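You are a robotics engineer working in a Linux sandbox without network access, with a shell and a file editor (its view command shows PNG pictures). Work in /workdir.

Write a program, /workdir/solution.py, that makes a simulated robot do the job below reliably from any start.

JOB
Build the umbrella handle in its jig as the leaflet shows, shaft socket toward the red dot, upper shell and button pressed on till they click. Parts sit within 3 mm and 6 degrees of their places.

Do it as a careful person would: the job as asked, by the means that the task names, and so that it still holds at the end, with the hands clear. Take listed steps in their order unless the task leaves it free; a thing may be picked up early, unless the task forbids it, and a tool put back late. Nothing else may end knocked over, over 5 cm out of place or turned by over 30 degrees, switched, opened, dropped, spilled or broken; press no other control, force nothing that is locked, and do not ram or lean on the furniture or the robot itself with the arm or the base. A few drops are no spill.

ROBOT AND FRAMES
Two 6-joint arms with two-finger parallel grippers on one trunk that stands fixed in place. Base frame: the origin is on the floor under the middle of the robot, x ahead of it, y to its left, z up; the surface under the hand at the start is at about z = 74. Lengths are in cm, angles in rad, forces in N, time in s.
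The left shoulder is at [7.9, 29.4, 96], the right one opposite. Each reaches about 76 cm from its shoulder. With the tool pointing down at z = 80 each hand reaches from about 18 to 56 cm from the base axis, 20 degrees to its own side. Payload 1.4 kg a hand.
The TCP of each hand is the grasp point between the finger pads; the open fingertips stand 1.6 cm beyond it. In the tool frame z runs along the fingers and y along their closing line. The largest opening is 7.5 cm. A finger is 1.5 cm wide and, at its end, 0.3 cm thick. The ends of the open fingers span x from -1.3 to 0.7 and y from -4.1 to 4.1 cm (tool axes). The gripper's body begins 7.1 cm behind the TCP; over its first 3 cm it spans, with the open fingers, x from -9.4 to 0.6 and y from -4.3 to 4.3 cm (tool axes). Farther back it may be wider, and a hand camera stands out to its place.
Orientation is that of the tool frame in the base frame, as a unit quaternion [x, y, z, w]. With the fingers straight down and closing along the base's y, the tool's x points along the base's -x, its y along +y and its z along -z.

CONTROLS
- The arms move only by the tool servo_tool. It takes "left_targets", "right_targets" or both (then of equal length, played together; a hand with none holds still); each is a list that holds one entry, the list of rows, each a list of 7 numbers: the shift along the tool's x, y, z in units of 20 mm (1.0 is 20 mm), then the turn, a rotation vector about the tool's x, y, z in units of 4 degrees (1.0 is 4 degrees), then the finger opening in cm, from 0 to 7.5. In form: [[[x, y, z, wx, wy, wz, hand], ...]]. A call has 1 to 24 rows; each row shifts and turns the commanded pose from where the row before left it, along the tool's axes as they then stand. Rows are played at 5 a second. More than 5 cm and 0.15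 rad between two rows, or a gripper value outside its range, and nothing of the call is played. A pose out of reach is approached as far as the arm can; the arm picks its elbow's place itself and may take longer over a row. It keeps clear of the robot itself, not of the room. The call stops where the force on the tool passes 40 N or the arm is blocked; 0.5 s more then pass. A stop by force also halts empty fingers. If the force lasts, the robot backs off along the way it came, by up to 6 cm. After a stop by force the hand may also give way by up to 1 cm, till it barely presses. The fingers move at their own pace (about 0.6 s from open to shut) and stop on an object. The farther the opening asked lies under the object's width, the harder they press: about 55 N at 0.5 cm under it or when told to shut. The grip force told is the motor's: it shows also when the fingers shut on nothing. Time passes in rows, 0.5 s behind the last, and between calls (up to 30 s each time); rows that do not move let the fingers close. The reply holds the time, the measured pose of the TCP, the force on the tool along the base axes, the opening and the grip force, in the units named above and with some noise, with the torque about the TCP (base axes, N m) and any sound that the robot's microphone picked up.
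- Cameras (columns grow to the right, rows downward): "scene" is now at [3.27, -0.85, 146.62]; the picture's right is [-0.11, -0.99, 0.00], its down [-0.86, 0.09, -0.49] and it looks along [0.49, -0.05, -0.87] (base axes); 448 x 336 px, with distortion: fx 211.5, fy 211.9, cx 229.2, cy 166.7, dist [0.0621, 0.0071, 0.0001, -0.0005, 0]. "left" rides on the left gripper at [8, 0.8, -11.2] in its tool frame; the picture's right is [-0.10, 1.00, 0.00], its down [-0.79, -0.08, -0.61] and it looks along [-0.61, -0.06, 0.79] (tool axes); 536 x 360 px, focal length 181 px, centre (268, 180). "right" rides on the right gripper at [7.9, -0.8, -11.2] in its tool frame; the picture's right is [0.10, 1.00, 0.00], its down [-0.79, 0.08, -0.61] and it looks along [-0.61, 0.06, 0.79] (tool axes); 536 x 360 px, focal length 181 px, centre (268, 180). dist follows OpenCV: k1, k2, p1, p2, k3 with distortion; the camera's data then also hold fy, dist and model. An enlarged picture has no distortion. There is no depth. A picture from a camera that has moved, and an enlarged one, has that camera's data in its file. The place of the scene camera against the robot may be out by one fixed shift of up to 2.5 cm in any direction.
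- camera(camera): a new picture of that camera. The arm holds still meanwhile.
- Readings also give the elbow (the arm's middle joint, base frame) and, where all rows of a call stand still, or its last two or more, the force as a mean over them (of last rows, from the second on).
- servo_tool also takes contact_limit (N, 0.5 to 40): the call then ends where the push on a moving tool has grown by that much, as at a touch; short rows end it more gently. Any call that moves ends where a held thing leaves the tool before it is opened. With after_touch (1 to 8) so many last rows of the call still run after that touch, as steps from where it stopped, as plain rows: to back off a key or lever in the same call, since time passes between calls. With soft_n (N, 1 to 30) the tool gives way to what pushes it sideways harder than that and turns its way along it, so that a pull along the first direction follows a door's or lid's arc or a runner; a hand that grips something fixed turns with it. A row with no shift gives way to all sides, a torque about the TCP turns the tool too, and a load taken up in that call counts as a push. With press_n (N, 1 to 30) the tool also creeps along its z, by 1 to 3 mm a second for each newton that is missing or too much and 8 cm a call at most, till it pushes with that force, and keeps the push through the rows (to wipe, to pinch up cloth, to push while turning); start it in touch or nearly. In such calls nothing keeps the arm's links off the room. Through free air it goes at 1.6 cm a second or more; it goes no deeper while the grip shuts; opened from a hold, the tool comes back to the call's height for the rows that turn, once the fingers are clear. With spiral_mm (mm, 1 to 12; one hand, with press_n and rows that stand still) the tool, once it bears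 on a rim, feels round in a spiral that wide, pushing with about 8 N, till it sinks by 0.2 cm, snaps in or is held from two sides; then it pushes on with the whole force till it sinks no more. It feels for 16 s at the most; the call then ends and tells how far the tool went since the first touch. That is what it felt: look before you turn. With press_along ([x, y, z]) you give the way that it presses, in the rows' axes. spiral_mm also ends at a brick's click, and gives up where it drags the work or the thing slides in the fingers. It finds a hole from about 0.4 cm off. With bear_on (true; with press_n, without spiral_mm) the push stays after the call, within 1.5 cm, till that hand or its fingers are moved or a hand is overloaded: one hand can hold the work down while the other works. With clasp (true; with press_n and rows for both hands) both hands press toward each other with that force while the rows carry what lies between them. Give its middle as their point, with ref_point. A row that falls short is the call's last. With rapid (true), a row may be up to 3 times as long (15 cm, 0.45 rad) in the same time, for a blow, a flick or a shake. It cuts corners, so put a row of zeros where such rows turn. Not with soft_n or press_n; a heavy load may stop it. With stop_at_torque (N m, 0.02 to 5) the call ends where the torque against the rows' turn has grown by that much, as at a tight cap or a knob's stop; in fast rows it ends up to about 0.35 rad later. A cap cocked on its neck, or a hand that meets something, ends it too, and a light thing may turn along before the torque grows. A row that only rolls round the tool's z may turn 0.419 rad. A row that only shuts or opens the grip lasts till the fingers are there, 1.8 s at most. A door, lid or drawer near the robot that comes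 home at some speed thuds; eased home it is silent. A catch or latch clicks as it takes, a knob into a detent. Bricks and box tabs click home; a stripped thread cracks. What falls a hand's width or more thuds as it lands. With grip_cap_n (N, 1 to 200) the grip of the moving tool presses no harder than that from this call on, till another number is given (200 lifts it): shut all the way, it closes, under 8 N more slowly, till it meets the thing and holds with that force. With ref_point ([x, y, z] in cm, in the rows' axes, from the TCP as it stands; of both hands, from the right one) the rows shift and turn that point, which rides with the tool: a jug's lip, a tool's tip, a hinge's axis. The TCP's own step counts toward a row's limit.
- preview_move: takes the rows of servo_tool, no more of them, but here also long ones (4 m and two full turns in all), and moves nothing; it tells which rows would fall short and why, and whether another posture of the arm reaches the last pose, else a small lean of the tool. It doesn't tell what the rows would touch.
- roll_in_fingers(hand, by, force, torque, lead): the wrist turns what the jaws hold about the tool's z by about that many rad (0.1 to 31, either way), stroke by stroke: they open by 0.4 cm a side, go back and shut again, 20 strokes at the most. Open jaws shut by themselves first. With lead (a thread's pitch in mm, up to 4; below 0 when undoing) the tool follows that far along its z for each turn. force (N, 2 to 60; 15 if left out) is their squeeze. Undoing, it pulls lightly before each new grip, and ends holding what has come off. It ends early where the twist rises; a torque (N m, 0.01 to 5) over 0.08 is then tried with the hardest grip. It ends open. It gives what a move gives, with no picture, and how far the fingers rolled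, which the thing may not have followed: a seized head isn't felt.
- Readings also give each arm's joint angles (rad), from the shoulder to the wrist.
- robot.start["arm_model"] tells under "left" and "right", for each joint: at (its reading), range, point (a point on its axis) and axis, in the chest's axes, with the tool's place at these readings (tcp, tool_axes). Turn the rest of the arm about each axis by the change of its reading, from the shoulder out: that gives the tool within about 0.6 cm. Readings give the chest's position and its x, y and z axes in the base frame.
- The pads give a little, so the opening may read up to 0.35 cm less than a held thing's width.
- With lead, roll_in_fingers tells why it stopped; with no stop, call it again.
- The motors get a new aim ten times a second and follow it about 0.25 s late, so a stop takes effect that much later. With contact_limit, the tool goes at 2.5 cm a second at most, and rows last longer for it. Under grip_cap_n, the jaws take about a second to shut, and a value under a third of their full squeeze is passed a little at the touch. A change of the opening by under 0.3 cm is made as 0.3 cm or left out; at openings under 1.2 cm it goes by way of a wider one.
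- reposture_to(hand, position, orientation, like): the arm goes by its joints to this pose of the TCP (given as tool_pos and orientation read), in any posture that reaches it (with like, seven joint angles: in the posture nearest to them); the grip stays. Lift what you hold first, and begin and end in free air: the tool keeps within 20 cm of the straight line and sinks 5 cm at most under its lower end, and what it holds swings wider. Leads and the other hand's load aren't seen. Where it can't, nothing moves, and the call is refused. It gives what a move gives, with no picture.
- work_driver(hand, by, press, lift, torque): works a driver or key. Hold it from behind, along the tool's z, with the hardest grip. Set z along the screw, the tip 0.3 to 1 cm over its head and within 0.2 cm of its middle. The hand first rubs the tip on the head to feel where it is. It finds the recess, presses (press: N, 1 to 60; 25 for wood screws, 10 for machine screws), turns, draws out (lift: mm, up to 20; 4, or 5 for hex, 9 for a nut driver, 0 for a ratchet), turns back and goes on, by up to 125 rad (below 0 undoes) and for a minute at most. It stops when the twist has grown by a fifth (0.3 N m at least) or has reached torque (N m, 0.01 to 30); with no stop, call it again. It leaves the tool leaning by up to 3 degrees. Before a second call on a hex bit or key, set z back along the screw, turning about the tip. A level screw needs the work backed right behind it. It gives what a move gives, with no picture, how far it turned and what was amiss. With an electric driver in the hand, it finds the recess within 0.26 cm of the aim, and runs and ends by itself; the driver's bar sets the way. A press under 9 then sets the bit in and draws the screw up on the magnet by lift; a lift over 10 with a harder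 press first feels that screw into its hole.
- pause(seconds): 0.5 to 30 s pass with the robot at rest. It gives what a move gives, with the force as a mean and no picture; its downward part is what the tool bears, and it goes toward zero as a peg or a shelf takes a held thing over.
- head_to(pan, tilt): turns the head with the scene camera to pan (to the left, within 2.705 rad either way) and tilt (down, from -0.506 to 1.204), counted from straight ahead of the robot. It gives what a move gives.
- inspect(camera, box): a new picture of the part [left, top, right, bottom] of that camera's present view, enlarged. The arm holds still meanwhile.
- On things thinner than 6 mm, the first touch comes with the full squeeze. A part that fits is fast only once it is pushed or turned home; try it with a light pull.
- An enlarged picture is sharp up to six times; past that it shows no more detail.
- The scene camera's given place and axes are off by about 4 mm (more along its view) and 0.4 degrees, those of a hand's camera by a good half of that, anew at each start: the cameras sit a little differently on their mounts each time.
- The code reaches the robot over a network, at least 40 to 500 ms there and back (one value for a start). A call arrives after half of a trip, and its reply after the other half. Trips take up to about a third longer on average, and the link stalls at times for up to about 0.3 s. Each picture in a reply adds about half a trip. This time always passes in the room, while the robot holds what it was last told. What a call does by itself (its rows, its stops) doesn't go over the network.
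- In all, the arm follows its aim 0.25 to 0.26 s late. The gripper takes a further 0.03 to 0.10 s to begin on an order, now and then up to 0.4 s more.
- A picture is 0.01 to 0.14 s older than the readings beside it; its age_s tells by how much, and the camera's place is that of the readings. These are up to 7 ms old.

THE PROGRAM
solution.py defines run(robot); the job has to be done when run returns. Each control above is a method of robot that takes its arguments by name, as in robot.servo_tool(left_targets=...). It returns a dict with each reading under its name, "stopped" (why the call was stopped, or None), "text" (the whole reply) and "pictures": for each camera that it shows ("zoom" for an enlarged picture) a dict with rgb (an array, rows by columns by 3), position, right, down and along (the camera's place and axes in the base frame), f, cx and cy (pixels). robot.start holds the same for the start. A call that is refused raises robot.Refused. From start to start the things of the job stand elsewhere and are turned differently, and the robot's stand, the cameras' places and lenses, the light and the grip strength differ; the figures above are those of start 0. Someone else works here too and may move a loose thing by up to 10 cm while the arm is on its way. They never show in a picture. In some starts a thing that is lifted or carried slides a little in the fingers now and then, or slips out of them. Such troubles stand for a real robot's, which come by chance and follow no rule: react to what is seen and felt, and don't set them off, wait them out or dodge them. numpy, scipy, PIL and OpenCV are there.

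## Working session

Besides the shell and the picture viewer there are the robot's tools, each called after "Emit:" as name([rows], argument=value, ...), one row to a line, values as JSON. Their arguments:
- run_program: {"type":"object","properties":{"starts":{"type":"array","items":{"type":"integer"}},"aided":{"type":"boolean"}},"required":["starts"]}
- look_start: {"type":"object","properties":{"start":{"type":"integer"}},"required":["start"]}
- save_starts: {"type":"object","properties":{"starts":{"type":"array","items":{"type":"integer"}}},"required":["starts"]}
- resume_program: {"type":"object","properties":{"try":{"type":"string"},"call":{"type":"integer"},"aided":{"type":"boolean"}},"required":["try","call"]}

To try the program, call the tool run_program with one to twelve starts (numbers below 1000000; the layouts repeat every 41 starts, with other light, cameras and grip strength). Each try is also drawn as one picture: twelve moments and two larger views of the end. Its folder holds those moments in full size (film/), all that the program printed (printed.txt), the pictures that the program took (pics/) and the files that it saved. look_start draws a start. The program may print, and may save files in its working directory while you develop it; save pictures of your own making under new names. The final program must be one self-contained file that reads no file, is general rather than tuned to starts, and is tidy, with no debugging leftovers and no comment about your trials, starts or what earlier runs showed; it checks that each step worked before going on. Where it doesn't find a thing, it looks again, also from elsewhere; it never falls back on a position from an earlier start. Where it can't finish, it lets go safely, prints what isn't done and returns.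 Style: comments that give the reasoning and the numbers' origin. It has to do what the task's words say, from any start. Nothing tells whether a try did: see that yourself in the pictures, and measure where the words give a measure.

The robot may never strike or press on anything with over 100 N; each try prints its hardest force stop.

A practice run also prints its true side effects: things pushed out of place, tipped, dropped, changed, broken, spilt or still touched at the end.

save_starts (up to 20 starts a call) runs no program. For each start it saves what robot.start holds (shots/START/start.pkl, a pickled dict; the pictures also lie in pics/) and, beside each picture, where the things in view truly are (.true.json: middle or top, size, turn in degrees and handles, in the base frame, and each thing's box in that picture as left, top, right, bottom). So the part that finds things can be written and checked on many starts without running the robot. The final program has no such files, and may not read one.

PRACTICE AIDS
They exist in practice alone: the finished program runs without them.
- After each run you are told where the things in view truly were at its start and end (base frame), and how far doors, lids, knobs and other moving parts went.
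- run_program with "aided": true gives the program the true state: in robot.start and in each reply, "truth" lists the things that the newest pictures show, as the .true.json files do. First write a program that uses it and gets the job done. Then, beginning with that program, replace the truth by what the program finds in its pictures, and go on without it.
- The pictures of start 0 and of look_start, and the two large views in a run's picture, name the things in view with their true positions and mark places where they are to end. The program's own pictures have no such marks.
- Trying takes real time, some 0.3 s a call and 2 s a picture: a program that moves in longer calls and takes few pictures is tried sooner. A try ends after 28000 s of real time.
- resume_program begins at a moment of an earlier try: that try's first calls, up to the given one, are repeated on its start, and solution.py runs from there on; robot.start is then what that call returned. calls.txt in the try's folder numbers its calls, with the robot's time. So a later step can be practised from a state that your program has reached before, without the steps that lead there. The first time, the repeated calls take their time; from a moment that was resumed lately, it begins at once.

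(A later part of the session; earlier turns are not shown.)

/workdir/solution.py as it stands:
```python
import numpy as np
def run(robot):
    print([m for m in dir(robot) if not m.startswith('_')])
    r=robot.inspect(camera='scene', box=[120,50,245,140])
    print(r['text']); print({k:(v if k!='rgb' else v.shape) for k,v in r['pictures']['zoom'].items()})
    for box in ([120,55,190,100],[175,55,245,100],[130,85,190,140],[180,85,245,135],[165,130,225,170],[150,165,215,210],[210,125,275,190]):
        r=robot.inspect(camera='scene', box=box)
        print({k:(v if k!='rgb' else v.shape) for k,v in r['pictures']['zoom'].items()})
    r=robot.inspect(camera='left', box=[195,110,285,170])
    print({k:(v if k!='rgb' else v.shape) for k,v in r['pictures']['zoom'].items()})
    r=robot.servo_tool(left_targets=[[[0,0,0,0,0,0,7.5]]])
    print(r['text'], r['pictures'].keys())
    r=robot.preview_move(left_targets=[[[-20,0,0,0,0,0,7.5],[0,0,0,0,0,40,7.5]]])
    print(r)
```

Emit:
run_program(starts=[0], aided=true)

```text
start 0: the program ran to its end; ended at 2 s after 11 calls; force stops 0; side effects: none; picture: runs/003_start0/film.png
truly, at the start (base frame, cm): blue lower shell middle [39.1, 14.7, 75.2], turned -83.0 degrees; cream shaft socket middle [57.9, -17.4, 75.0], turned -81.0 degrees; steel spring middle [32.9, 13.7, 74.4], turned 82.0 degrees; white catch middle [40.3, 4.7, 74.5], turned 95.0 degrees; yellow lock block middle [41.3, -6.4, 74.8], turned -122.0 degrees; black strap eye middle [48.1, -6.3, 74.5], turned 150.0 degrees; blue upper shell middle [38.1, -15.7, 75.0], turned 112.0 degrees; red button middle [31.6, 1.4, 74.6], turned -105.0 degrees; small brown carton left bottom flap middle [39.0, -51.5, 74.9], turned to 0.0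 degrees (shut 90.0, open 0.0); blue parts box middle [38.0, -31.0, 76.0], turned -86.0 degrees; small brown carton front bottom flap middle [38.6, -55.0, 74.2], turned to 0.0 degrees (shut 90.0, open 0.0); small brown carton left wall middle [48.0, -51.5, 74.9], turned to 2.0 degrees (shut 90.0, open 0.0); yellow parts box middle [48.0, -31.0, 76.0], turned -93.0 degrees; small brown carton back bottom flap middle [38.6, -72.0, 75.2], turned to 0.0 degrees (shut 90.0, open 0.0); small brown carton left top flap middle [57.0, -51.5, 74.9], turned to 0.0 degrees (shut 90.0, open 0.0); small brown carton front top flap middle [57.4, -55.0, 74.2], turned to 0.0 degrees (shut 90.0, open 0.0)
truly, at the end (base frame, cm): blue lower shell middle [39.1, 14.7, 75.2], turned -83.0 degrees; cream shaft socket middle [57.9, -17.4, 75.0], turned -81.0 degrees; steel spring middle [32.9, 13.7, 74.4], turned 82.0 degrees; white catch middle [40.3, 4.7, 74.5], turned 95.0 degrees; yellow lock block middle [41.3, -6.4, 74.8], turned -122.0 degrees; black strap eye middle [48.1, -6.3, 74.5], turned 150.0 degrees; blue upper shell middle [38.1, -15.7, 75.0], turned 112.0 degrees; red button middle [31.6, 1.4, 74.6], turned -105.0 degrees; small brown carton left bottom flap middle [39.0, -51.5, 74.9], turned to 0.0 degrees (shut 90.0, open 0.0); blue parts box middle [38.0, -31.0, 76.0], turned -86.0 degrees; small brown carton front bottom flap middle [38.6, -55.0, 74.2], turned to 0.0 degrees (shut 90.0, open 0.0); small brown carton left wall middle [48.0, -51.5, 74.9], turned to 2.0 degrees (shut 90.0, open 0.0); yellow parts box middle [48.0, -31.0, 76.0], turned -93.0 degrees; small brown carton back bottom flap middle [38.6, -72.0, 75.2], turned to 0.0 degrees (shut 90.0, open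 0.0); small brown carton left top flap middle [57.0, -51.5, 74.9], turned to 0.0 degrees (shut 90.0, open 0.0); small brown carton front top flap middle [57.4, -55.0, 74.2], turned to 0.0 degrees (shut 90.0, open 0.0)
truly, parts that move: small brown carton left bottom flap turns from 90 (shut) to 0 (open) degrees: 0 at the start, 0 to 0 on the way, 0 at the end; small brown carton front bottom flap turns from 90 (shut) to 0 (open) degrees: 0 at the start, 0 to 0 on the way, 0 at the end; small brown carton left wall turns from 90 (shut) to 0 (open) degrees: 2 at the start, 2 to 2 on the way, 2 at the end; small brown carton back bottom flap turns from 90 (shut) to 0 (open) degrees: 0 at the start, 0 to 0 on the way, 0 at the end; small brown carton left top flap turns from 90 (shut) to 0 (open) degrees: 0 at the start, 0 to 0 on the way, 0 at the end; small brown carton front top flap turns from 90 (shut) to 0 (open) degrees: 0 at the start, 0 to 0 on the way, 0 at the end
, 'size': [3.4, 2.0, 2.0], 'yaw': -81.0, 'tilt': 0, 'foot_top_z': [74.0, 76.0]}, {'name': 'steel spring', 'centre': [32.9, 13.7, 74.4], 'size': [1.1, 1.1, 0.9], 'yaw': 82.0, 'tilt': 0, 'foot_top_z': [74.0, 74.9]}, {'name': 'white catch', 'centre': [40.3, 4.7, 74.5], 'size': [2.6, 1.4, 1.0], 'yaw': 95.0, 'tilt': 0, 'foot_top_z': [74.0, 75.0]}, {'name': 'yellow lock block', 'centre': [41.3, -6.4, 74.8], 'size': [1.2, 1.8, 1.7], 'yaw': -122.0, 'tilt': 0, 'foot_top_z': [74.0, 75.7]}, {'name': 'black strap eye', 'centre': [48.1, -6.3, 74.5], 'size': [3.2, 1.8, 1.0], 'yaw': 150.0, 'tilt': 0, 'foot_top_z': [74.0, 75.0]}, {'name': 'blue upper shell', 'centre': [38.1, -15.7, 75.0], 'size': [9.2, 3.8, 2.0], 'yaw': 112.0, 'tilt': 0, 'foot_top_z': [74.0, 76.0]}, {'name': 'red button', 'centre': [31.6, 1.4, 74.6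], 'size': [1.8, 1.8, 1.2], 'yaw': -105.0, 'tilt': 0, 'foot_top_z': [74.0, 75.2]}, {'name': 'small brown carton left bottom flap', 'centre': [39.0, -51.5, 74.9], 'handles': [[35.6, -54.2, 75.0]], 'moves': 'turns', 'axis': [0.0, -1.0, 0.03], 'pivot': [43.3, -51.5, 74.9], 'now': 0.0, 'shut_open': [90.0, 0.0]}, {'name': 'blue parts box', 'centre': [38.0, -31.0, 76.0], 'size': [11.0, 5.2, 4.0], 'yaw': -86.0, 'tilt': 0, 'foot_top_z': [74.0, 78.0]}, {'name': 'small brown carton front bottom flap', 'centre': [38.6, -55.0, 74.2], 'handles': [[35.2, -51.1, 74.2]], 'moves': 'turns', 'axis': [0.0, 1.0, 0.0], 'pivot': [43.0, -55.0, 74.2], 'now': 0.0, 'shut_open': [90.0, 0.0]}, {'name': 'small brown carton left wall', 'centre': [48.0, -51.5, 74.9], 'moves': 'turns', 'axis': [-1.0, 0.0, 0.0], 'pivot': [48.0, -60.0, 75.0], 'now': 2.0, 'shut_open': [90.0, 0.0]}, {'name': 'yellow parts box', 'centre': [48.0, -31.0, 76.0], 'size': [11.0, 5.2, 4.0], 'yaw': -93.0, 'tilt': 0, 'foot_top_z': [74.0, 78.0]}, {'name': 'small brown carton back bottom flap', 'centre': [38.6, -72.0, 75.2], 'handles': [[35.2, -75.9, 75.2]], 'moves': 'turns', 'axis': [0.0, -1.0, 0.0], 'pivot': [43.0, -72.0, 75.2], 'now': 0.0, 'shut_open': [90.0, 0.0]}, {'name': 'small brown carton left top flap', 'centre': [57.0, -51.5, 74.9], 'handles': [[60.5, -51.5, 74.9]], 'moves': 'turns', 'axis': [0.0, 1.0, -0.03], 'pivot': [52.7, -51.5, 74.9], 'now': 0.0, 'shut_open': [90.0, 0.0]}, {'name': 'small brown carton front top flap', 'centre': [57.4, -55.0, 74.2], 'handles': [[60.9, -55.0, 74.2]], 'moves': 'turns', 'axis': [0.0, -1.0, 0.0], 'pivot': [53.1, -55.0, 74.2], 'now': 0.0, 'shut_open': [90.0, 0.0]}], 'pictures': {}}
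```

```bash
cd /workdir && ls runs/003_start0 runs/003_start0/pics; cut -c1-700 runs/003_start0/printed.txt | head -80; cat runs/003_start0/calls.txt
```

```text
runs/003_start0:
calls.txt
film
film.png
pics
printed.txt
solution.py

runs/003_start0/pics:
000_left.json
000_left.png
000_right.json
000_right.png
000_scene.json
000_scene.png
001_zoom.json
001_zoom.png
002_zoom.json
002_zoom.png
003_zoom.json
003_zoom.png
004_zoom.json
004_zoom.png
005_zoom.json
005_zoom.png
006_zoom.json
006_zoom.png
007_zoom.json
007_zoom.png
008_zoom.json
008_zoom.png
009_zoom.json
009_zoom.png
['Refused', 'start']
3.64 times; it has an f, cx and cy of its own
{'position': array([  3.27,  -0.85, 146.62]), 'right': array([-0.108 , -0.9941,  0.    ]), 'down': array([-0.8648,  0.094 , -0.4933]), 'along': array([ 0.4904, -0.0533, -0.8699]), 'f': 769.9, 'cx': 390.5, 'cy': 422.1, 'age_s': 0.039, 'rgb': (333, 448, 3)}
{'position': array([  3.27,  -0.85, 146.62]), 'right': array([-0.1081, -0.9941,  0.    ]), 'down': array([-0.8648,  0.0941, -0.4933]), 'along': array([ 0.4904, -0.0533, -0.8699]), 'f': 1386.7, 'cx': 699.7, 'cy': 738.4, 'age_s': 0.025, 'rgb': (333, 448, 3)}
{'position': array([  3.27,  -0.85, 146.62]), 'right': array([-0.1081, -0.9941,  0.    ]), 'down': array([-0.8648,  0.0941, -0.4933]), 'along': array([ 0.4904, -0.0533, -0.8699]), 'f': 1366.3, 'cx': 346.5, 'cy': 733.0, 'age_s': 0.022, 'rgb': (333, 448, 3)}
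{'position': array([  3.27,  -0.85, 146.62]), 'right': array([-0.1081, -0.9941,  0.    ]), 'down': array([-0.8648,  0.094 , -0.4933]), 'along': array([ 0.4904, -0.0533, -0.8699]), 'f': 1293.3, 'cx': 641.0, 'cy': 493.1, 'age_s': 0.031, 'rgb': (333, 448, 3)}
{'position': array([  3.27,  -0.85, 146.62]), 'right': array([-0.1081, -0.9941,  0.    ]), 'down': array([-0.8648,  0.094 , -0.4933]), 'along': array([ 0.4904, -0.0533, -0.8699]), 'f': 1427.1, 'cx': 335.7, 'cy': 545.2, 'age_s': 0.041, 'rgb': (333, 448, 3)}
{'position': array([  3.27,  -0.85, 146.62]), 'right': array([-0.1081, -0.9941,  0.    ]), 'down': array([-0.8648,  0.094 , -0.4933]), 'along': array([ 0.4904, -0.0533, -0.8699]), 'f': 1589.5, 'cx': 479.2, 'cy': 291.4, 'age_s': 0.028, 'rgb': (333, 448, 3)}
{'position': array([  3.27,  -0.85, 146.62]), 'right': array([-0.1081, -0.9941,  0.    ]), 'down': array([-0.8648,  0.094 , -0.4933]), 'along': array([ 0.4904, -0.0533, -0.8699]), 'f': 1473.1, 'cx': 546.4, 'cy': 22.1, 'age_s': 0.028, 'rgb': (333, 448, 3)}
{'position': array([  3.27,  -0.85, 146.62]), 'right': array([-0.1081, -0.9941,  0.    ]), 'down': array([-0.8648,  0.094 , -0.4933]), 'along': array([ 0.4904, -0.0533, -0.8699]), 'f': 1086.3, 'cx': 155.7, 'cy': 213.3, 'age_s': 0.037, 'rgb': (333, 448, 3)}
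{'position': array([ 25.58,  21.62, 107.08]), 'right': array([ 0.0971,  0.9953, -0.0049]), 'down': array([ 0.7866, -0.0737,  0.613 ]), 'along': array([ 0.6098, -0.0633, -0.7901]), 'f': 1076.6, 'cx': 434.8, 'cy': 418.2, 'age_s': 0.039, 'rgb': (360, 536, 3)}
clock: 1.8
left_tool_pos: [33.6, 20.67, 95.92]
left_orientation: [0.0, 1.0, -0.004, 0.0]
left_ft_force: [0.6, 0.0, -0.4]
left_mean force: [-0.04, -0.01, -0.14]
left_torque: [-0.03, 0.02, -0.02]
left_finger_gap: 7.5
left_gripper_force: 0.1
left_joint angles: [0.281, 0.234, 0.0, 1.646, 1.26, 1.566, 0.281]
left_elbow: [13.79, 27.7, 121.69]
right_tool_pos: [27.09, -44.85, 99.08]
right_orientation: [0.001, 1.0, -0.008, 0.001]
right_ft_force: [0.6, -0.2, 0.2]
right_mean force: [-0.31, -0.35, 0.12]
right_torque: [-0.01, 0.02, 0.02]
right_finger_gap: 7.5
right_gripper_force: 0.2
right_joint angles: [-0.52, 0.079, 0.0, 1.702, 1.353, 1.583, -0.52]
right_elbow: [9.49, -31.99, 122.3]
left joints allow a turn about the tool's z of: [2.443, -1.745]
chest position: [-0.01, -0.01, 95.99]
chest axes: [[1.0, 0.0, 0.0], [0.0, 1.0, 0.0], [0.0, 0.0, 1.0]]
head pan, tilt: [-0.108, 1.054] dict_keys([])
{'stopped': None, 'text': 'left hand would fall short: row 1, 2 (row 1: joint 4 at its end (1 is at the shoulder); short by 27.5 cm and 0.0 rad; no clear posture reaches the last pose from here)', 'left hand would fall short': 'row 1, 2 (row 1: joint 4 at its end (1 is at the shoulder); short by 27.5 cm and 0.0 rad; no clear posture reaches the last pose from here)', 'truth': [{'name': 'blue lower shell', 'centre': [39.1, 14.7, 75.2], 'size': [9.2, 3.8, 2.4], 'yaw': -83.0, 'tilt': 0, 'foot_top_z': [74.0, 76.4]}, {'name': 'cream shaft socket', 'centre': [57.9, -17.4, 75.0], 'size': [3.4, 2.0, 2.0], 'yaw': -81.0, 'tilt': 0, 'foot_top_z': [74.0,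 76.0]}, {'name': 'steel spring', 'centre': [32.9,
1 0.1 s inspect
2 0.2 s inspect
3 0.3 s inspect
4 0.4 s inspect
5 0.5 s inspect
6 0.7 s inspect
7 0.8 s inspect
8 0.9 s inspect
9 1.0 s inspect
10 1.8 s servo_tool
11 1.9 s preview_move
```

```bash
cd /workdir && cat > mont.py <<'E'
import sys, cv2, numpy as np
def mont(files, out, cols=2, scale=1.0, label=True):
    ims=[]
    for f in files:
        im=cv2.imread(f) if isinstance(f,str) else f.copy()
        if scale!=1: im=cv2.resize(im,None,fx=scale,fy=scale,interpolation=cv2.INTER_CUBIC if scale>1 else cv2.INTER_AREA)
        if label and isinstance(f,str): cv2.putText(im,f.split('/')[-1][:-4],(3,14),0,0.5,(0,255,255),1)
        ims.append(im)
    h=max(i.shape[0] for i in ims); w=max(i.shape[1] for i in ims)
    rows=(len(ims)+cols-1)//cols
    M=np.zeros((rows*h,cols*w,3),np.uint8)
    for k,i in enumerate(ims):
        M[k//cols*h:k//cols*h+i.shape[0],k%cols*w:k%cols*w+i.shape[1]]=i
    cv2.imwrite(out,M)
if __name__=='__main__':
    mont(sys.argv[4:], sys.argv[1], int(sys.argv[2]), float(sys.argv[3]))
E
R=runs/003_start0/pics; python mont.py tmp/a.png 2 2 $R/00[2-5]_zoom.png; python mont.py tmp/b.png 2 1.6 $R/00[6-9]_zoom.png
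```

```text
(no output)
```

View /workdir/tmp/a.png

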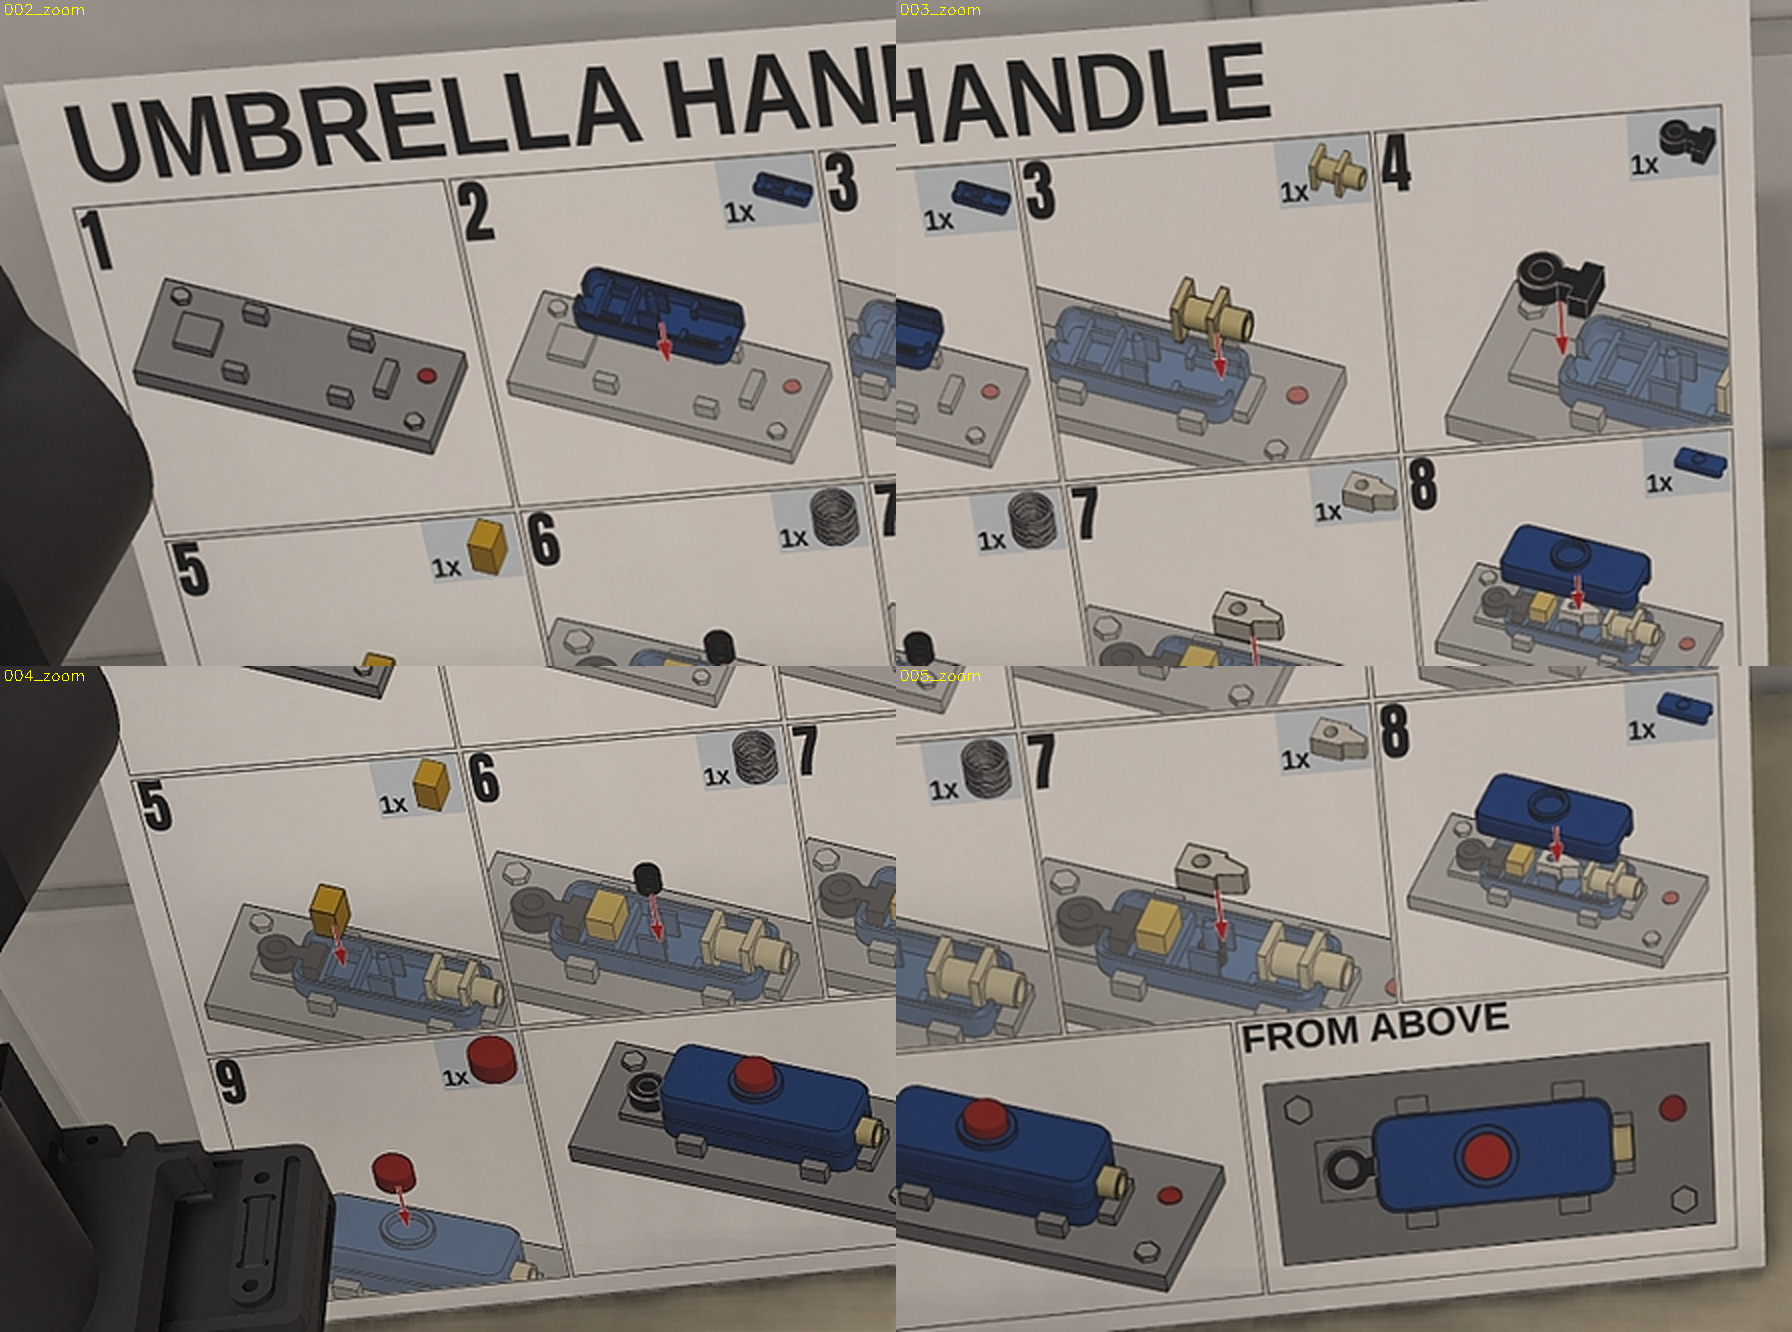

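View /workdir/tmp/b.png

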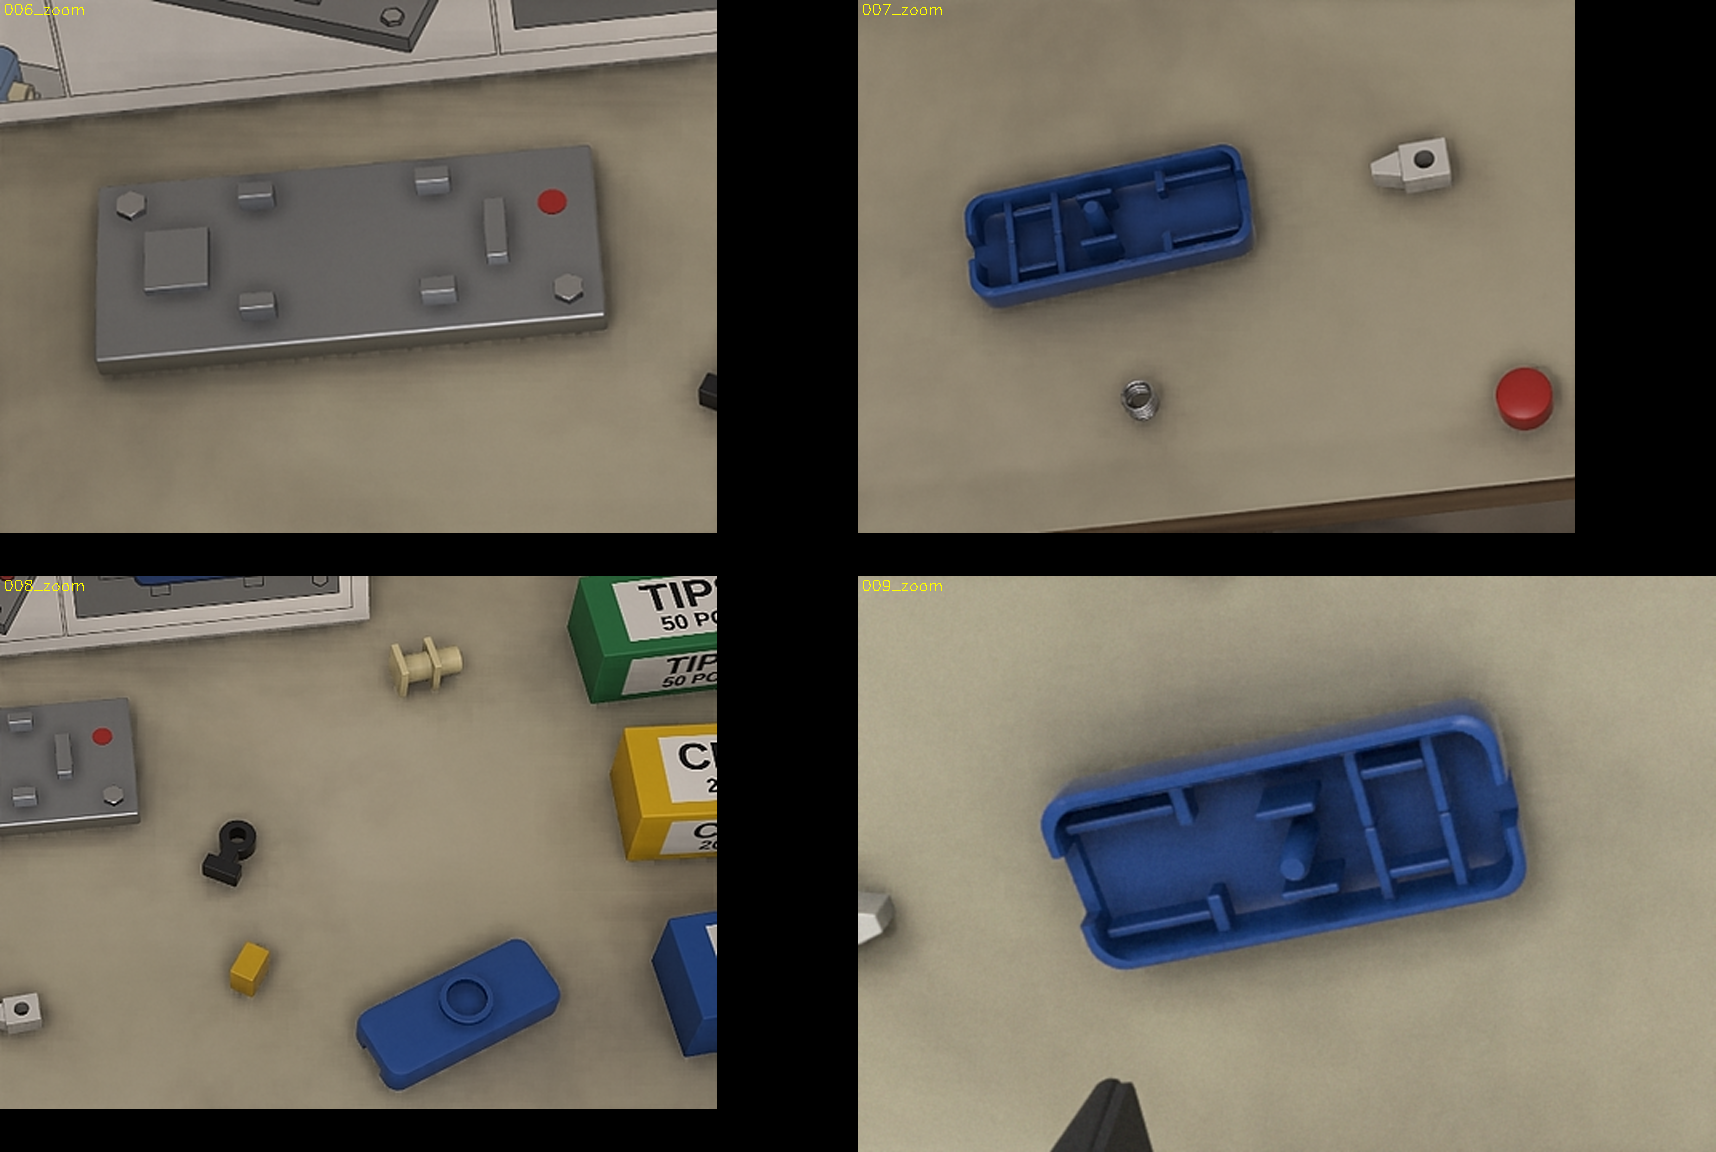

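View /workdir/runs/003_start0/film.png

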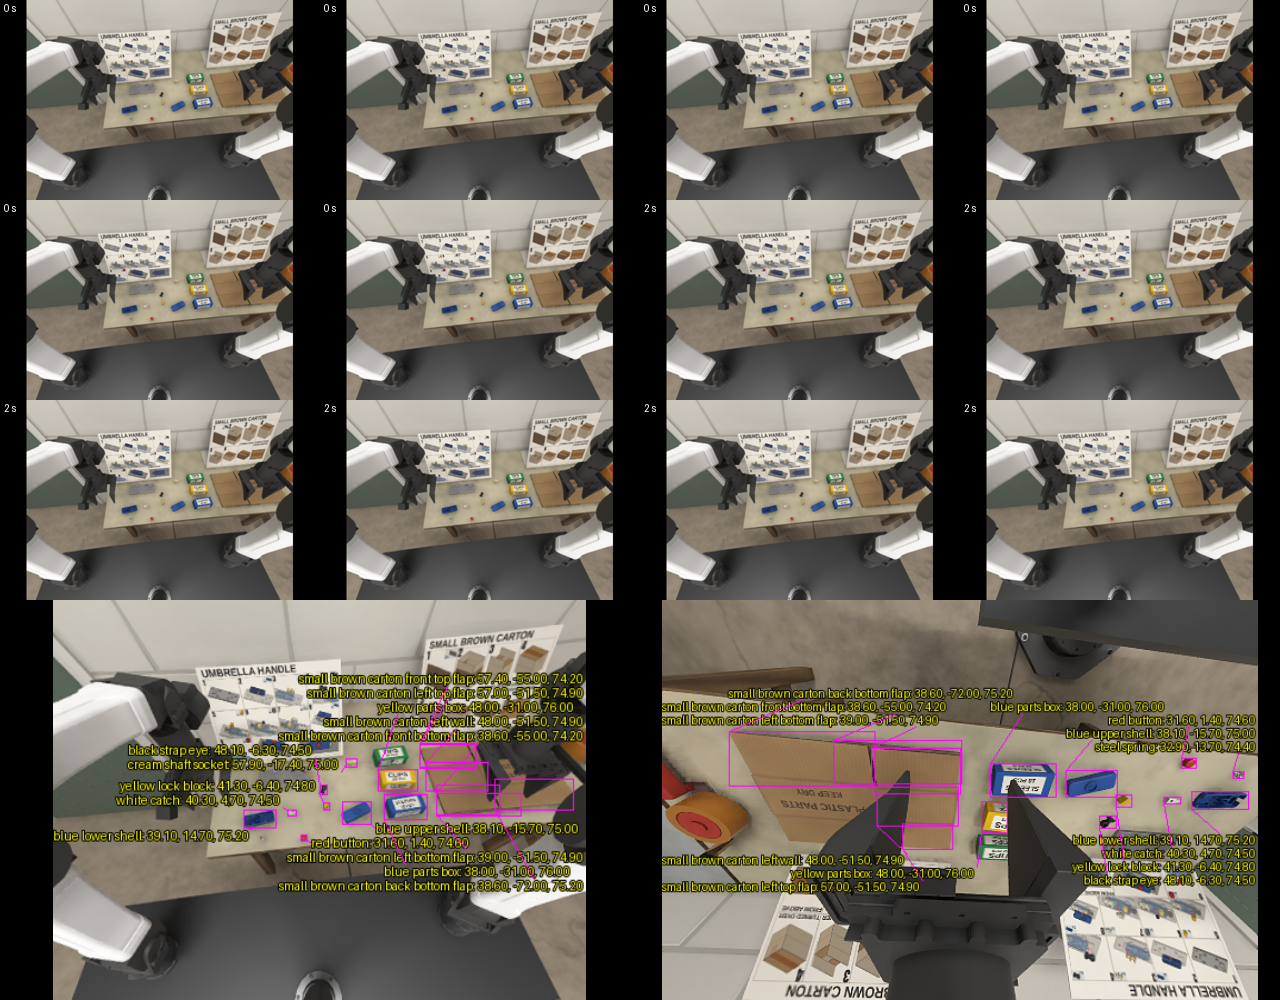

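```bash
cd /workdir && ls runs/003_start0/film; python - <<'E'
import json,pickle, cv2, numpy as np
for s in range(40):
    T={}
    for c in ['scene','left','right']:
        for t in json.load(open(f'/workdir/shots/{s}/pics/000_{c}.true.json'))['things']:
            T[t['name']]=t
    keys=['lower shell','upper shell','socket','spring','catch','lock block','strap eye','button','leaflet','blue parts','yellow parts','green parts']
    print(s,'; '.join(f"{k[:3] if 'parts' not in k else k[0]+'B'} {t['centre'][0]:.0f},{t['centre'][1]:.0f}" + (f"/{t['yaw']:.0f}" if k in('leaflet',) else '') for k in keys for n,t in T.items() if k in n))
E
```

```text
00_0s.png
01_0s.png
02_0s.png
03_0s.png
04_0s.png
05_0s.png
06_2s.png
07_2s.png
08_2s.png
09_2s.png
10_2s.png
11_2s.png
0 low 39,15; upp 38,-16; soc 58,-17; spr 33,14; cat 40,5; loc 41,-6; str 48,-6; but 32,1; bB 38,-31; yB 48,-31
1 low 39,-5; upp 54,-22; soc 38,9; cat 44,-18; loc 52,-13; str 31,7; but 66,-19; lea 66,12/-43; bB 66,-34; yB 74,-27
2 low 33,7; upp 58,-23; soc 42,-4; cat 42,3; loc 50,-11; str 40,13; but 54,-8; lea 72,16/-46
3 low 33,6; upp 52,-8; soc 46,-1; cat 47,-13; loc 36,23; str 45,24; but 65,-2; lea 65,23/-47
4 low 43,8; upp 39,-3; soc 47,-11; cat 58,-14; loc 46,-17; str 47,-28; but 40,-17; lea 65,10/-47
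5 low 27,8; upp 51,-8; soc 43,22; cat 37,-6; loc 64,1; str 38,2; but 29,18; lea 68,20/-44; bB 63,-30; yB 70,-23
6 low 48,19; upp 35,5; soc 30,24; cat 22,-12; loc 34,13; str 42,-9; but 29,-5; lea 66,0/-90; bB 28,-31; yB 38,-31; gB 48,-31
7 low 25,19; upp 49,-4; soc 34,12; cat 33,21; loc 20,17; str 54,3; but 37,5; lea 58,32/-47; bB 59,-20
8 low 36,19; upp 60,-9; soc 51,-11; cat 39,4; loc 29,7; str 42,25; but 52,18; lea 69,22/-40; bB 66,-27
9 low 42,17; upp 63,-12; soc 58,7; spr 41,-6; cat 50,-4; loc 48,-17; str 34,-4; but 43,-2; lea 70,15/-43
10 low 37,20; upp 40,4; soc 60,-13; spr 42,-10; cat 52,-4; loc 25,9; str 62,11; but 42,13; lea 68,26/-41
11 low 43,19; upp 46,-18; soc 47,-9; cat 43,1; loc 30,18; str 36,10; but 31,-12; bB 33,-36; yB 43,-36; gB 53,-36
12 low 45,20; upp 47,-9; soc 30,-18; spr 38,-1; cat 38,-13; loc 39,-20; str 33,9; but 35,-8; lea 65,1/-85; bB 28,-31; yB 38,-31; gB 48,-31
13 low 38,6; upp 50,3; soc 42,-4; spr 31,7; cat 60,6; loc 59,-2; str 57,-12; but 29,20; lea 66,25/-52
14 low 36,14; upp 53,-14; soc 59,18; spr 28,-13; cat 33,2; loc 51,13; str 38,-23; but 45,-13; lea 68,-6/-90; bB 33,-36; yB 43,-36; gB 53,-36
15 low 27,7; upp 50,-5; soc 50,18; cat 40,-16; loc 32,21; str 40,-3; but 30,16; lea 62,26/-47; bB 59,-27
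16 low 41,17; upp 55,-16; soc 42,7; spr 36,8; cat 38,-3; loc 32,19; str 44,1; but 44,-4; bB 38,-31; yB 48,-31
17 low 35,21; upp 29,12; soc 56,10; cat 55,0; loc 70,5; str 39,8; but 46,4; lea 62,34/-43; bB 63,-16
18 low 42,19; upp 56,-11; soc 39,8; spr 42,10; loc 25,0; str 38,-1; but 51,15; lea 70,15/-44
19 low 52,21; upp 55,-16; soc 41,23; spr 36,-9; cat 50,-8; loc 35,14; str 44,-6; but 47,14; lea 74,6/-88; bB 38,-31; yB 48,-31; gB 58,-31
20 low 38,8; upp 65,-8; soc 42,1; cat 44,20; loc 44,-4; str 55,18; lea 71,22/-45
21 low 55,-2; upp 38,4; soc 38,-3; cat 60,3; loc 30,23; str 55,10; but 25,12; lea 64,22/-41; bB 59,-27
22 low 60,13; upp 61,-6; soc 36,23; cat 25,12; loc 26,7; str 34,12; but 36,1; lea 66,29/-45
23 low 40,24; upp 49,-4; soc 36,12; cat 41,4; loc 61,-2; str 46,2; but 52,20; lea 67,25/-45; bB 66,-27
24 low 44,-12; upp 49,-20; soc 43,8; cat 58,-30; loc 37,-4; str 40,-0; but 64,-26; lea 68,12/-47
25 low 32,14; upp 56,7; soc 38,6; cat 46,4; loc 50,-12; str 46,-1; but 68,2; lea 58,32/-44; bB 59,-20
26 low 37,10; upp 58,0; soc 48,-4; cat 52,-17; str 28,8; but 52,-10; lea 67,25/-40
27 low 36,15; upp 43,-5; soc 48,-12; cat 40,5; loc 22,6; str 27,2; but 32,-4; lea 65,22/-46; bB 63,-30
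28 low 36,13; upp 40,-2; soc 45,-18; spr 33,-3; cat 56,-12; loc 42,16; str 62,-17; but 48,-9; lea 66,14/-53; bB 66,-34
29 low 22,10; upp 56,-4; soc 44,-3; spr 36,9; cat 48,-1; loc 34,23; str 32,14; but 35,-8; lea 63,25/-45; bB 59,-27
30 low 42,-17; upp 62,-15; soc 68,-26; spr 37,8; cat 54,3; loc 30,2; str 51,-13; but 37,-4; bB 66,-41
31 low 42,16; upp 44,-17; soc 31,-11; spr 28,17; cat 42,-2; loc 36,6; str 40,-26; but 38,-6; bB 33,-36; yB 43,-36
32 low 40,28; upp 68,-8; soc 53,16; spr 44,-2; cat 41,-8; loc 55,-17; str 38,12; but 56,-1; lea 69,25/-46; bB 66,-27
33 low 36,21; upp 37,0; soc 28,3; cat 31,7; loc 22,16; str 27,13; but 57,-2; lea 62,24/-50; bB 59,-27
34 low 44,20; upp 61,-22; soc 49,-6; cat 66,-12; loc 43,2; str 65,-2; but 39,9; lea 72,22/-44
35 low 42,16; upp 63,-14; soc 38,6; cat 53,19; loc 41,23; str 48,-5; but 46,-0; lea 72,22/-48
36 low 38,22; upp 59,-3; soc 46,1; cat 41,10; loc 49,-2; str 50,21; but 37,-2; lea 74,18/-42; bB 66,-27
37 low 47,19; upp 60,-8; soc 75,-8; spr 30,9; cat 44,6; loc 36,12; str 56,-18; but 37,16; lea 75,24/-47
38 low 51,-14; upp 40,-46; soc 31,-44; spr 31,-12; cat 38,-33; loc 59,-50; str 38,-26; but 32,-32; lea 72,-28/-90; bB 33,-66; yB 43,-66; gB 53,-66
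39 low 48,24; upp 70,2; soc 50,-1; cat 40,10; loc 41,-9; str 42,3; but 43,-3; lea 68,27/-45; bB 66,-27
```

```bash
mkdir -p /workdir/dev && cd /workdir && cat > dev/base0.py <<'E'
import numpy as np, pickle, os, time
from scipy.spatial.transform import Rotation as Rot
np.set_printoptions(precision=3, suppress=True, linewidth=200)
def rotv(v): return Rot.from_rotvec(v).as_matrix()
def logr(R): return Rot.from_matrix(R).as_rotvec()
def pose(R=None,p=(0,0,0)):
    T=np.eye(4); T[:3,3]=p
    if R is not None: T[:3,:3]=R
    return T
def inv(T): return pose(T[:3,:3].T,-T[:3,:3].T@T[:3,3])
def Rz(a): return rotv([0,0,a])
DOWN=np.diag([-1.,1,-1])
J=[0,1,3,4,5,6]
class Kin:
    def __init__(s,m,chest=(0,0,96.)):
        s.at=np.array(m['at'])[J]; s.rng=np.array(m['range'])[J]
        s.pt=np.array(m['point'])[J]+chest; a=np.array(m['axis'])[J]; s.ax=a/np.linalg.norm(a,axis=1)[:,None]
        U,_,V=np.linalg.svd(np.array(m['tool_axes']).T); s.T0=pose(U@V,np.array(m['tcp'])+chest)
    def fk(s,q,full=False):
        T=np.eye(4); P=[];A=[]
        for i in range(6):
            P.append(T[:3,:3]@s.pt[i]+T[:3,3]); A.append(T[:3,:3]@s.ax[i])
            R=rotv(s.ax[i]*(q[i]-s.at[i])); T=T@pose(R,s.pt[i]-R@s.pt[i])
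        T=T@s.T0
        return (T,np.array(P),np.array(A)) if full else T
    def jac(s,q):
        T,P,A=s.fk(q,True); return T,np.vstack([np.cross(A,T[:3,3]-P).T,A.T])
    def ik(s,G,q):
        q=np.array(q,float); W=np.array([1,1,1,20,20,20.])
        for _ in range(60):
            T,Jm=s.jac(q); e=np.r_[G[:3,3]-T[:3,3],logr(G[:3,:3]@T[:3,:3].T)]*W
            if np.linalg.norm(e)<1e-3: return q
            Jw=Jm*W[:,None]; d=np.linalg.solve(Jw.T@Jw+0.05*np.eye(6),Jw.T@e)
            q=np.clip(q+d*min(1,0.4/np.abs(d).max()),s.rng[:,0],s.rng[:,1])
        return None
def read(r,h): return pose(Rot.from_quat(r[h+'_orientation']).as_matrix(),r[h+'_tool_pos'])
def joints(r,h): return np.array(r[h+'_joint angles'])[J]
def rows_to(A,B,gap,step=2.5,turn=0.1):
    d=B[:3,3]-A[:3,3]; w=logr(A[:3,:3].T@B[:3,:3])
    n=max(1,int(np.ceil(max(np.linalg.norm(d)/step,np.linalg.norm(w)/turn))))
    out=[]
    for i in range(n):
        R=A[:3,:3]@rotv(w*i/n)
        out.append([*map(float,R.T@d/n/2),*map(float,np.degrees(w)/n/4),gap])
    return out
E
cat dev/base0.py > solution.py; cat >> solution.py <<'E'
def run(robot):
    print(os.getcwd(), os.path.exists('/workdir/mont.py'), os.cpu_count())
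    h='left'; K=Kin(robot.start['arm_model'][h]); r=robot.start
    C=read(r,h)
    def show(tag):
        T=read(r,h); q=joints(r,h); F=K.fk(q); qc=K.ik(C,q)
        print(tag,'t',r['clock'],'err',T[:3,3]-C[:3,3],np.degrees(logr(T[:3,:3]@C[:3,:3].T)),'fk',F[:3,3]-T[:3,3],'dq',None if qc is None else (q-qc)*1000,'F',r[h+'_ft_force'],r['stopped'])
    def go(G,tag,**k):
        nonlocal r,C
        r=robot.servo_tool(left_targets=[rows_to(C,G,7.5,**k)]); C=G; show(tag)
    go(pose(DOWN,[42,12,88]),'far')
    print(r['text'])
    for i in range(3): go(C.copy(),'zero')
    r=robot.pause(seconds=2); show('pause')
    for ax in range(3):
        for sg in (1,1,1,1,1,1,-1,-1,-1,-1,-1,-1,-1,-1,-1,-1):
            G=C.copy(); G[ax,3]+=0.1*sg; go(G,f'ax{ax} {sg}')
    go(pose(DOWN,[42,12,83]),'down')
    go(pose(DOWN,[42,12,88]),'up')
    go(pose(DOWN,[42,17,88]),'left')
    go(pose(DOWN,[42,12,88]),'right')
    go(pose(DOWN,[47,12,88]),'fw')
    go(pose(DOWN,[42,12,88]),'back')
E
```

```text
(no output)
```

Emit:
run_program(starts=[0])

```text
start 0: the program ran to its end; ended at 50 s after 59 calls; force stops 0; side effects: none; picture: runs/004_start0/film.png
truly, at the start (base frame, cm): blue lower shell middle [39.1, 14.7, 75.2], turned -83.0 degrees; cream shaft socket middle [57.9, -17.4, 75.0], turned -81.0 degrees; steel spring middle [32.9, 13.7, 74.4], turned 82.0 degrees; white catch middle [40.3, 4.7, 74.5], turned 95.0 degrees; yellow lock block middle [41.3, -6.4, 74.8], turned -122.0 degrees; black strap eye middle [48.1, -6.3, 74.5], turned 150.0 degrees; blue upper shell middle [38.1, -15.7, 75.0], turned 112.0 degrees; red button middle [31.6, 1.4, 74.6], turned -105.0 degrees; small brown carton left bottom flap middle [39.0, -51.5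, 74.9], turned to 0.0 degrees (shut 90.0, open 0.0); blue parts box middle [38.0, -31.0, 76.0], turned -86.0 degrees; small brown carton front bottom flap middle [38.6, -55.0, 74.2], turned to 0.0 degrees (shut 90.0, open 0.0); small brown carton left wall middle [48.0, -51.5, 74.9], turned to 2.0 degrees (shut 90.0, open 0.0); yellow parts box middle [48.0, -31.0, 76.0], turned -93.0 degrees; small brown carton back bottom flap middle [38.6, -72.0, 75.2], turned to 0.0 degrees (shut 90.0, open 0.0); small brown carton left top flap middle [57.0, -51.5, 74.9], turned to 0.0 degrees (shut 90.0, open 0.0); small brown carton front top flap middle [57.4, -55.0, 74.2], turned to 0.0 degrees (shut 90.0, open 0.0)
truly, at the end (base frame, cm): blue lower shell middle [44.3, 15.3, 75.2], turned -84.0 degrees; cream shaft socket middle [57.9, -17.4, 75.0], turned -81.0 degrees; steel spring middle [32.9, 13.7, 74.4], turned 82.0 degrees; white catch middle [40.3, 4.7, 74.5], turned 95.0 degrees; yellow lock block middle [41.3, -6.4, 74.8], turned -122.0 degrees; black strap eye middle [48.1, -6.3, 74.5], turned 150.0 degrees; blue upper shell middle [38.1, -15.7, 75.0], turned 112.0 degrees; red button middle [31.6, 1.4, 74.6], turned -105.0 degrees; small brown carton left bottom flap middle [39.0, -51.5, 74.9], turned to 0.0 degrees (shut 90.0, open 0.0); blue parts box middle [38.0, -31.0, 76.0], turned -86.0 degrees; leaflet middle [70.9, 6.2, 87.3], turned -89.0 degrees; small brown carton front bottom flap middle [38.6, -55.0, 74.2], turned to 0.0 degrees (shut 90.0, open 0.0); small brown carton left wall middle [48.0, -51.5, 74.9], turned to 2.0 degrees (shut 90.0, open 0.0); yellow parts box middle [48.0, -31.0, 76.0], turned -93.0 degrees; small brown carton back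 bottom flap middle [38.6, -72.0, 75.2], turned to 0.0 degrees (shut 90.0, open 0.0); small brown carton left top flap middle [57.0, -51.5, 74.9], turned to 0.0 degrees (shut 90.0, open 0.0)
truly, parts that move: small brown carton left bottom flap turns from 90 (shut) to 0 (open) degrees: 0 at the start, 0 to 0 on the way, 0 at the end; small brown carton front bottom flap turns from 90 (shut) to 0 (open) degrees: 0 at the start, 0 to 0 on the way, 0 at the end; small brown carton left wall turns from 90 (shut) to 0 (open) degrees: 2 at the start, 2 to 2 on the way, 2 at the end; small brown carton back bottom flap turns from 90 (shut) to 0 (open) degrees: 0 at the start, 0 to 0 on the way, 0 at the end; small brown carton left top flap turns from 90 (shut) to 0 (open) degrees: 0 at the start, 0 to 0 on the way, 0 at the end; small brown carton front top flap turns from 90 (shut) to 0 (open) degrees: 0 at the start, 0 to 0 on the way, 0 at the end
.2, -0.3] None
ax2 -1 t 37.3 err [0.03 0.05 0.12] [-0.229 -0.229  0.   ] fk [0.001 0.005 0.011] dq [-2.122 -6.671  5.226 -4.167 -1.841 -2.18 ] F [-1.5, -0.1, 0.1] None
ax2 -1 t 38.0 err [0.02 0.06 0.22] [-0.229 -0.229  0.   ] fk [ 0.017 -0.008  0.061] dq [-2.117 -7.342  0.351  1.373 -1.829 -2.181] F [0.1, 1.1, 0.5] None
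ax2 -1 t 38.8 err [0.04 0.03 0.27] [-0.229 -0.229  0.   ] fk [-0.023  0.031 -0.015] dq [-2.121 -5.961 -0.62   2.967 -1.837 -2.181] F [-1.3, 0.1, 0.6] None
ax2 -1 t 39.6 err [0.08 0.01 0.31] [-0.344 -0.344  0.   ] fk [-0.011  0.028 -0.043] dq [-2.117 -4.678 -3.42   3.479 -1.829 -2.181] F [-0.5, 0.1, 0.3] None
ax2 -1 t 40.4 err [ 0.05 -0.02  0.23] [-0.344 -0.344 -0.115] fk [-0.041 -0.003 -0.038] dq [-0.119 -5.343  0.689  0.039 -1.834 -2.179] F [0.7, -0.2, 0.7] None
ax2 -1 t 41.2 err [ 0.04 -0.    0.2 ] [-0.229 -0.229  0.   ] fk [0.035 0.035 0.008] dq [-2.119 -4.039 -2.146  1.57  -1.839 -2.178] F [-0.7, 0.8, 0.9] None
ax2 -1 t 42.0 err [ 0.06 -0.    0.27] [-0.229 -0.229 -0.115] fk [ 0.004  0.04  -0.036] dq [-2.119 -4.751 -1.965  2.1   -1.839 -2.179] F [1.8, -0.3, -0.6] None
ax2 -1 t 42.8 err [0.02 0.02 0.23] [-0.229 -0.229 -0.115] fk [-0.007 -0.045  0.004] dq [-0.119 -5.487 -0.745  1.616 -1.834 -2.179] F [0.9, -0.3, 0.8] None
ax2 -1 t 43.5 err [0.   0.01 0.22] [-0.229 -0.229 -0.115] fk [0.031 0.045 0.001] dq [-2.12  -5.233 -0.509  2.129 -1.837 -2.18 ] F [0.2, 1.3, 1.2] None
ax2 -1 t 44.4 err [ 0.04 -0.    0.29] [-0.229 -0.229  0.   ] fk [0.035 0.035 0.024] dq [-2.117 -6.026 -3.193  3.601 -1.829 -2.181] F [0.2, -0.1, 1.1] None
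down t 45.3 err [ 0.05 -0.26  0.3 ] [-0.344 -0.344  0.   ] fk [ 0.056  0.04  -0.019] dq [ 2.879 -4.906 -4.333  0.62  -1.829  2.815] F [-0.2, -0.9, 1.2] None
up t 46.3 err [-0.24 -0.1  -0.45] [0.115 0.458 0.   ] fk [ 0.026  0.023 -0.009] dq [ 2.879  4.166 12.723 -9.508 -1.829  2.815] F [-3.1, 1.3, -1.6] None
left t 47.3 err [-0.01 -0.16 -0.19] [0.    0.344 0.115] fk [-0.02  -0.072 -0.009] dq [ 4.706  9.009 -5.684  2.057 -1.829  4.642] F [3.4, -0.9, -0.6] None
right t 48.3 err [0.02 0.14 0.12] [-0.229 -0.229  0.   ] fk [ 0.019  0.009 -0.026] dq [-4.121 -7.834  8.723 -6.508 -1.829 -4.185] F [-3.0, 1.8, -1.5] None
fw t 49.2 err [-0.1  -0.09  0.15] [-0.229 -0.344  0.115] fk [-0.017  0.018  0.   ] dq [  1.56  -16.206  23.15  -13.562  -1.829   2.496] F [-4.7, 2.5, -0.4] None
back t 50.2 err [ 0.09 -0.02 -0.2 ] [-0.115  0.115  0.   ] fk [-0.022 -0.029 -0.051] dq [-0.119  8.2   -3.355 -2.463 -1.826 -2.185] F [4.7, -1.6, 0.0] None
```

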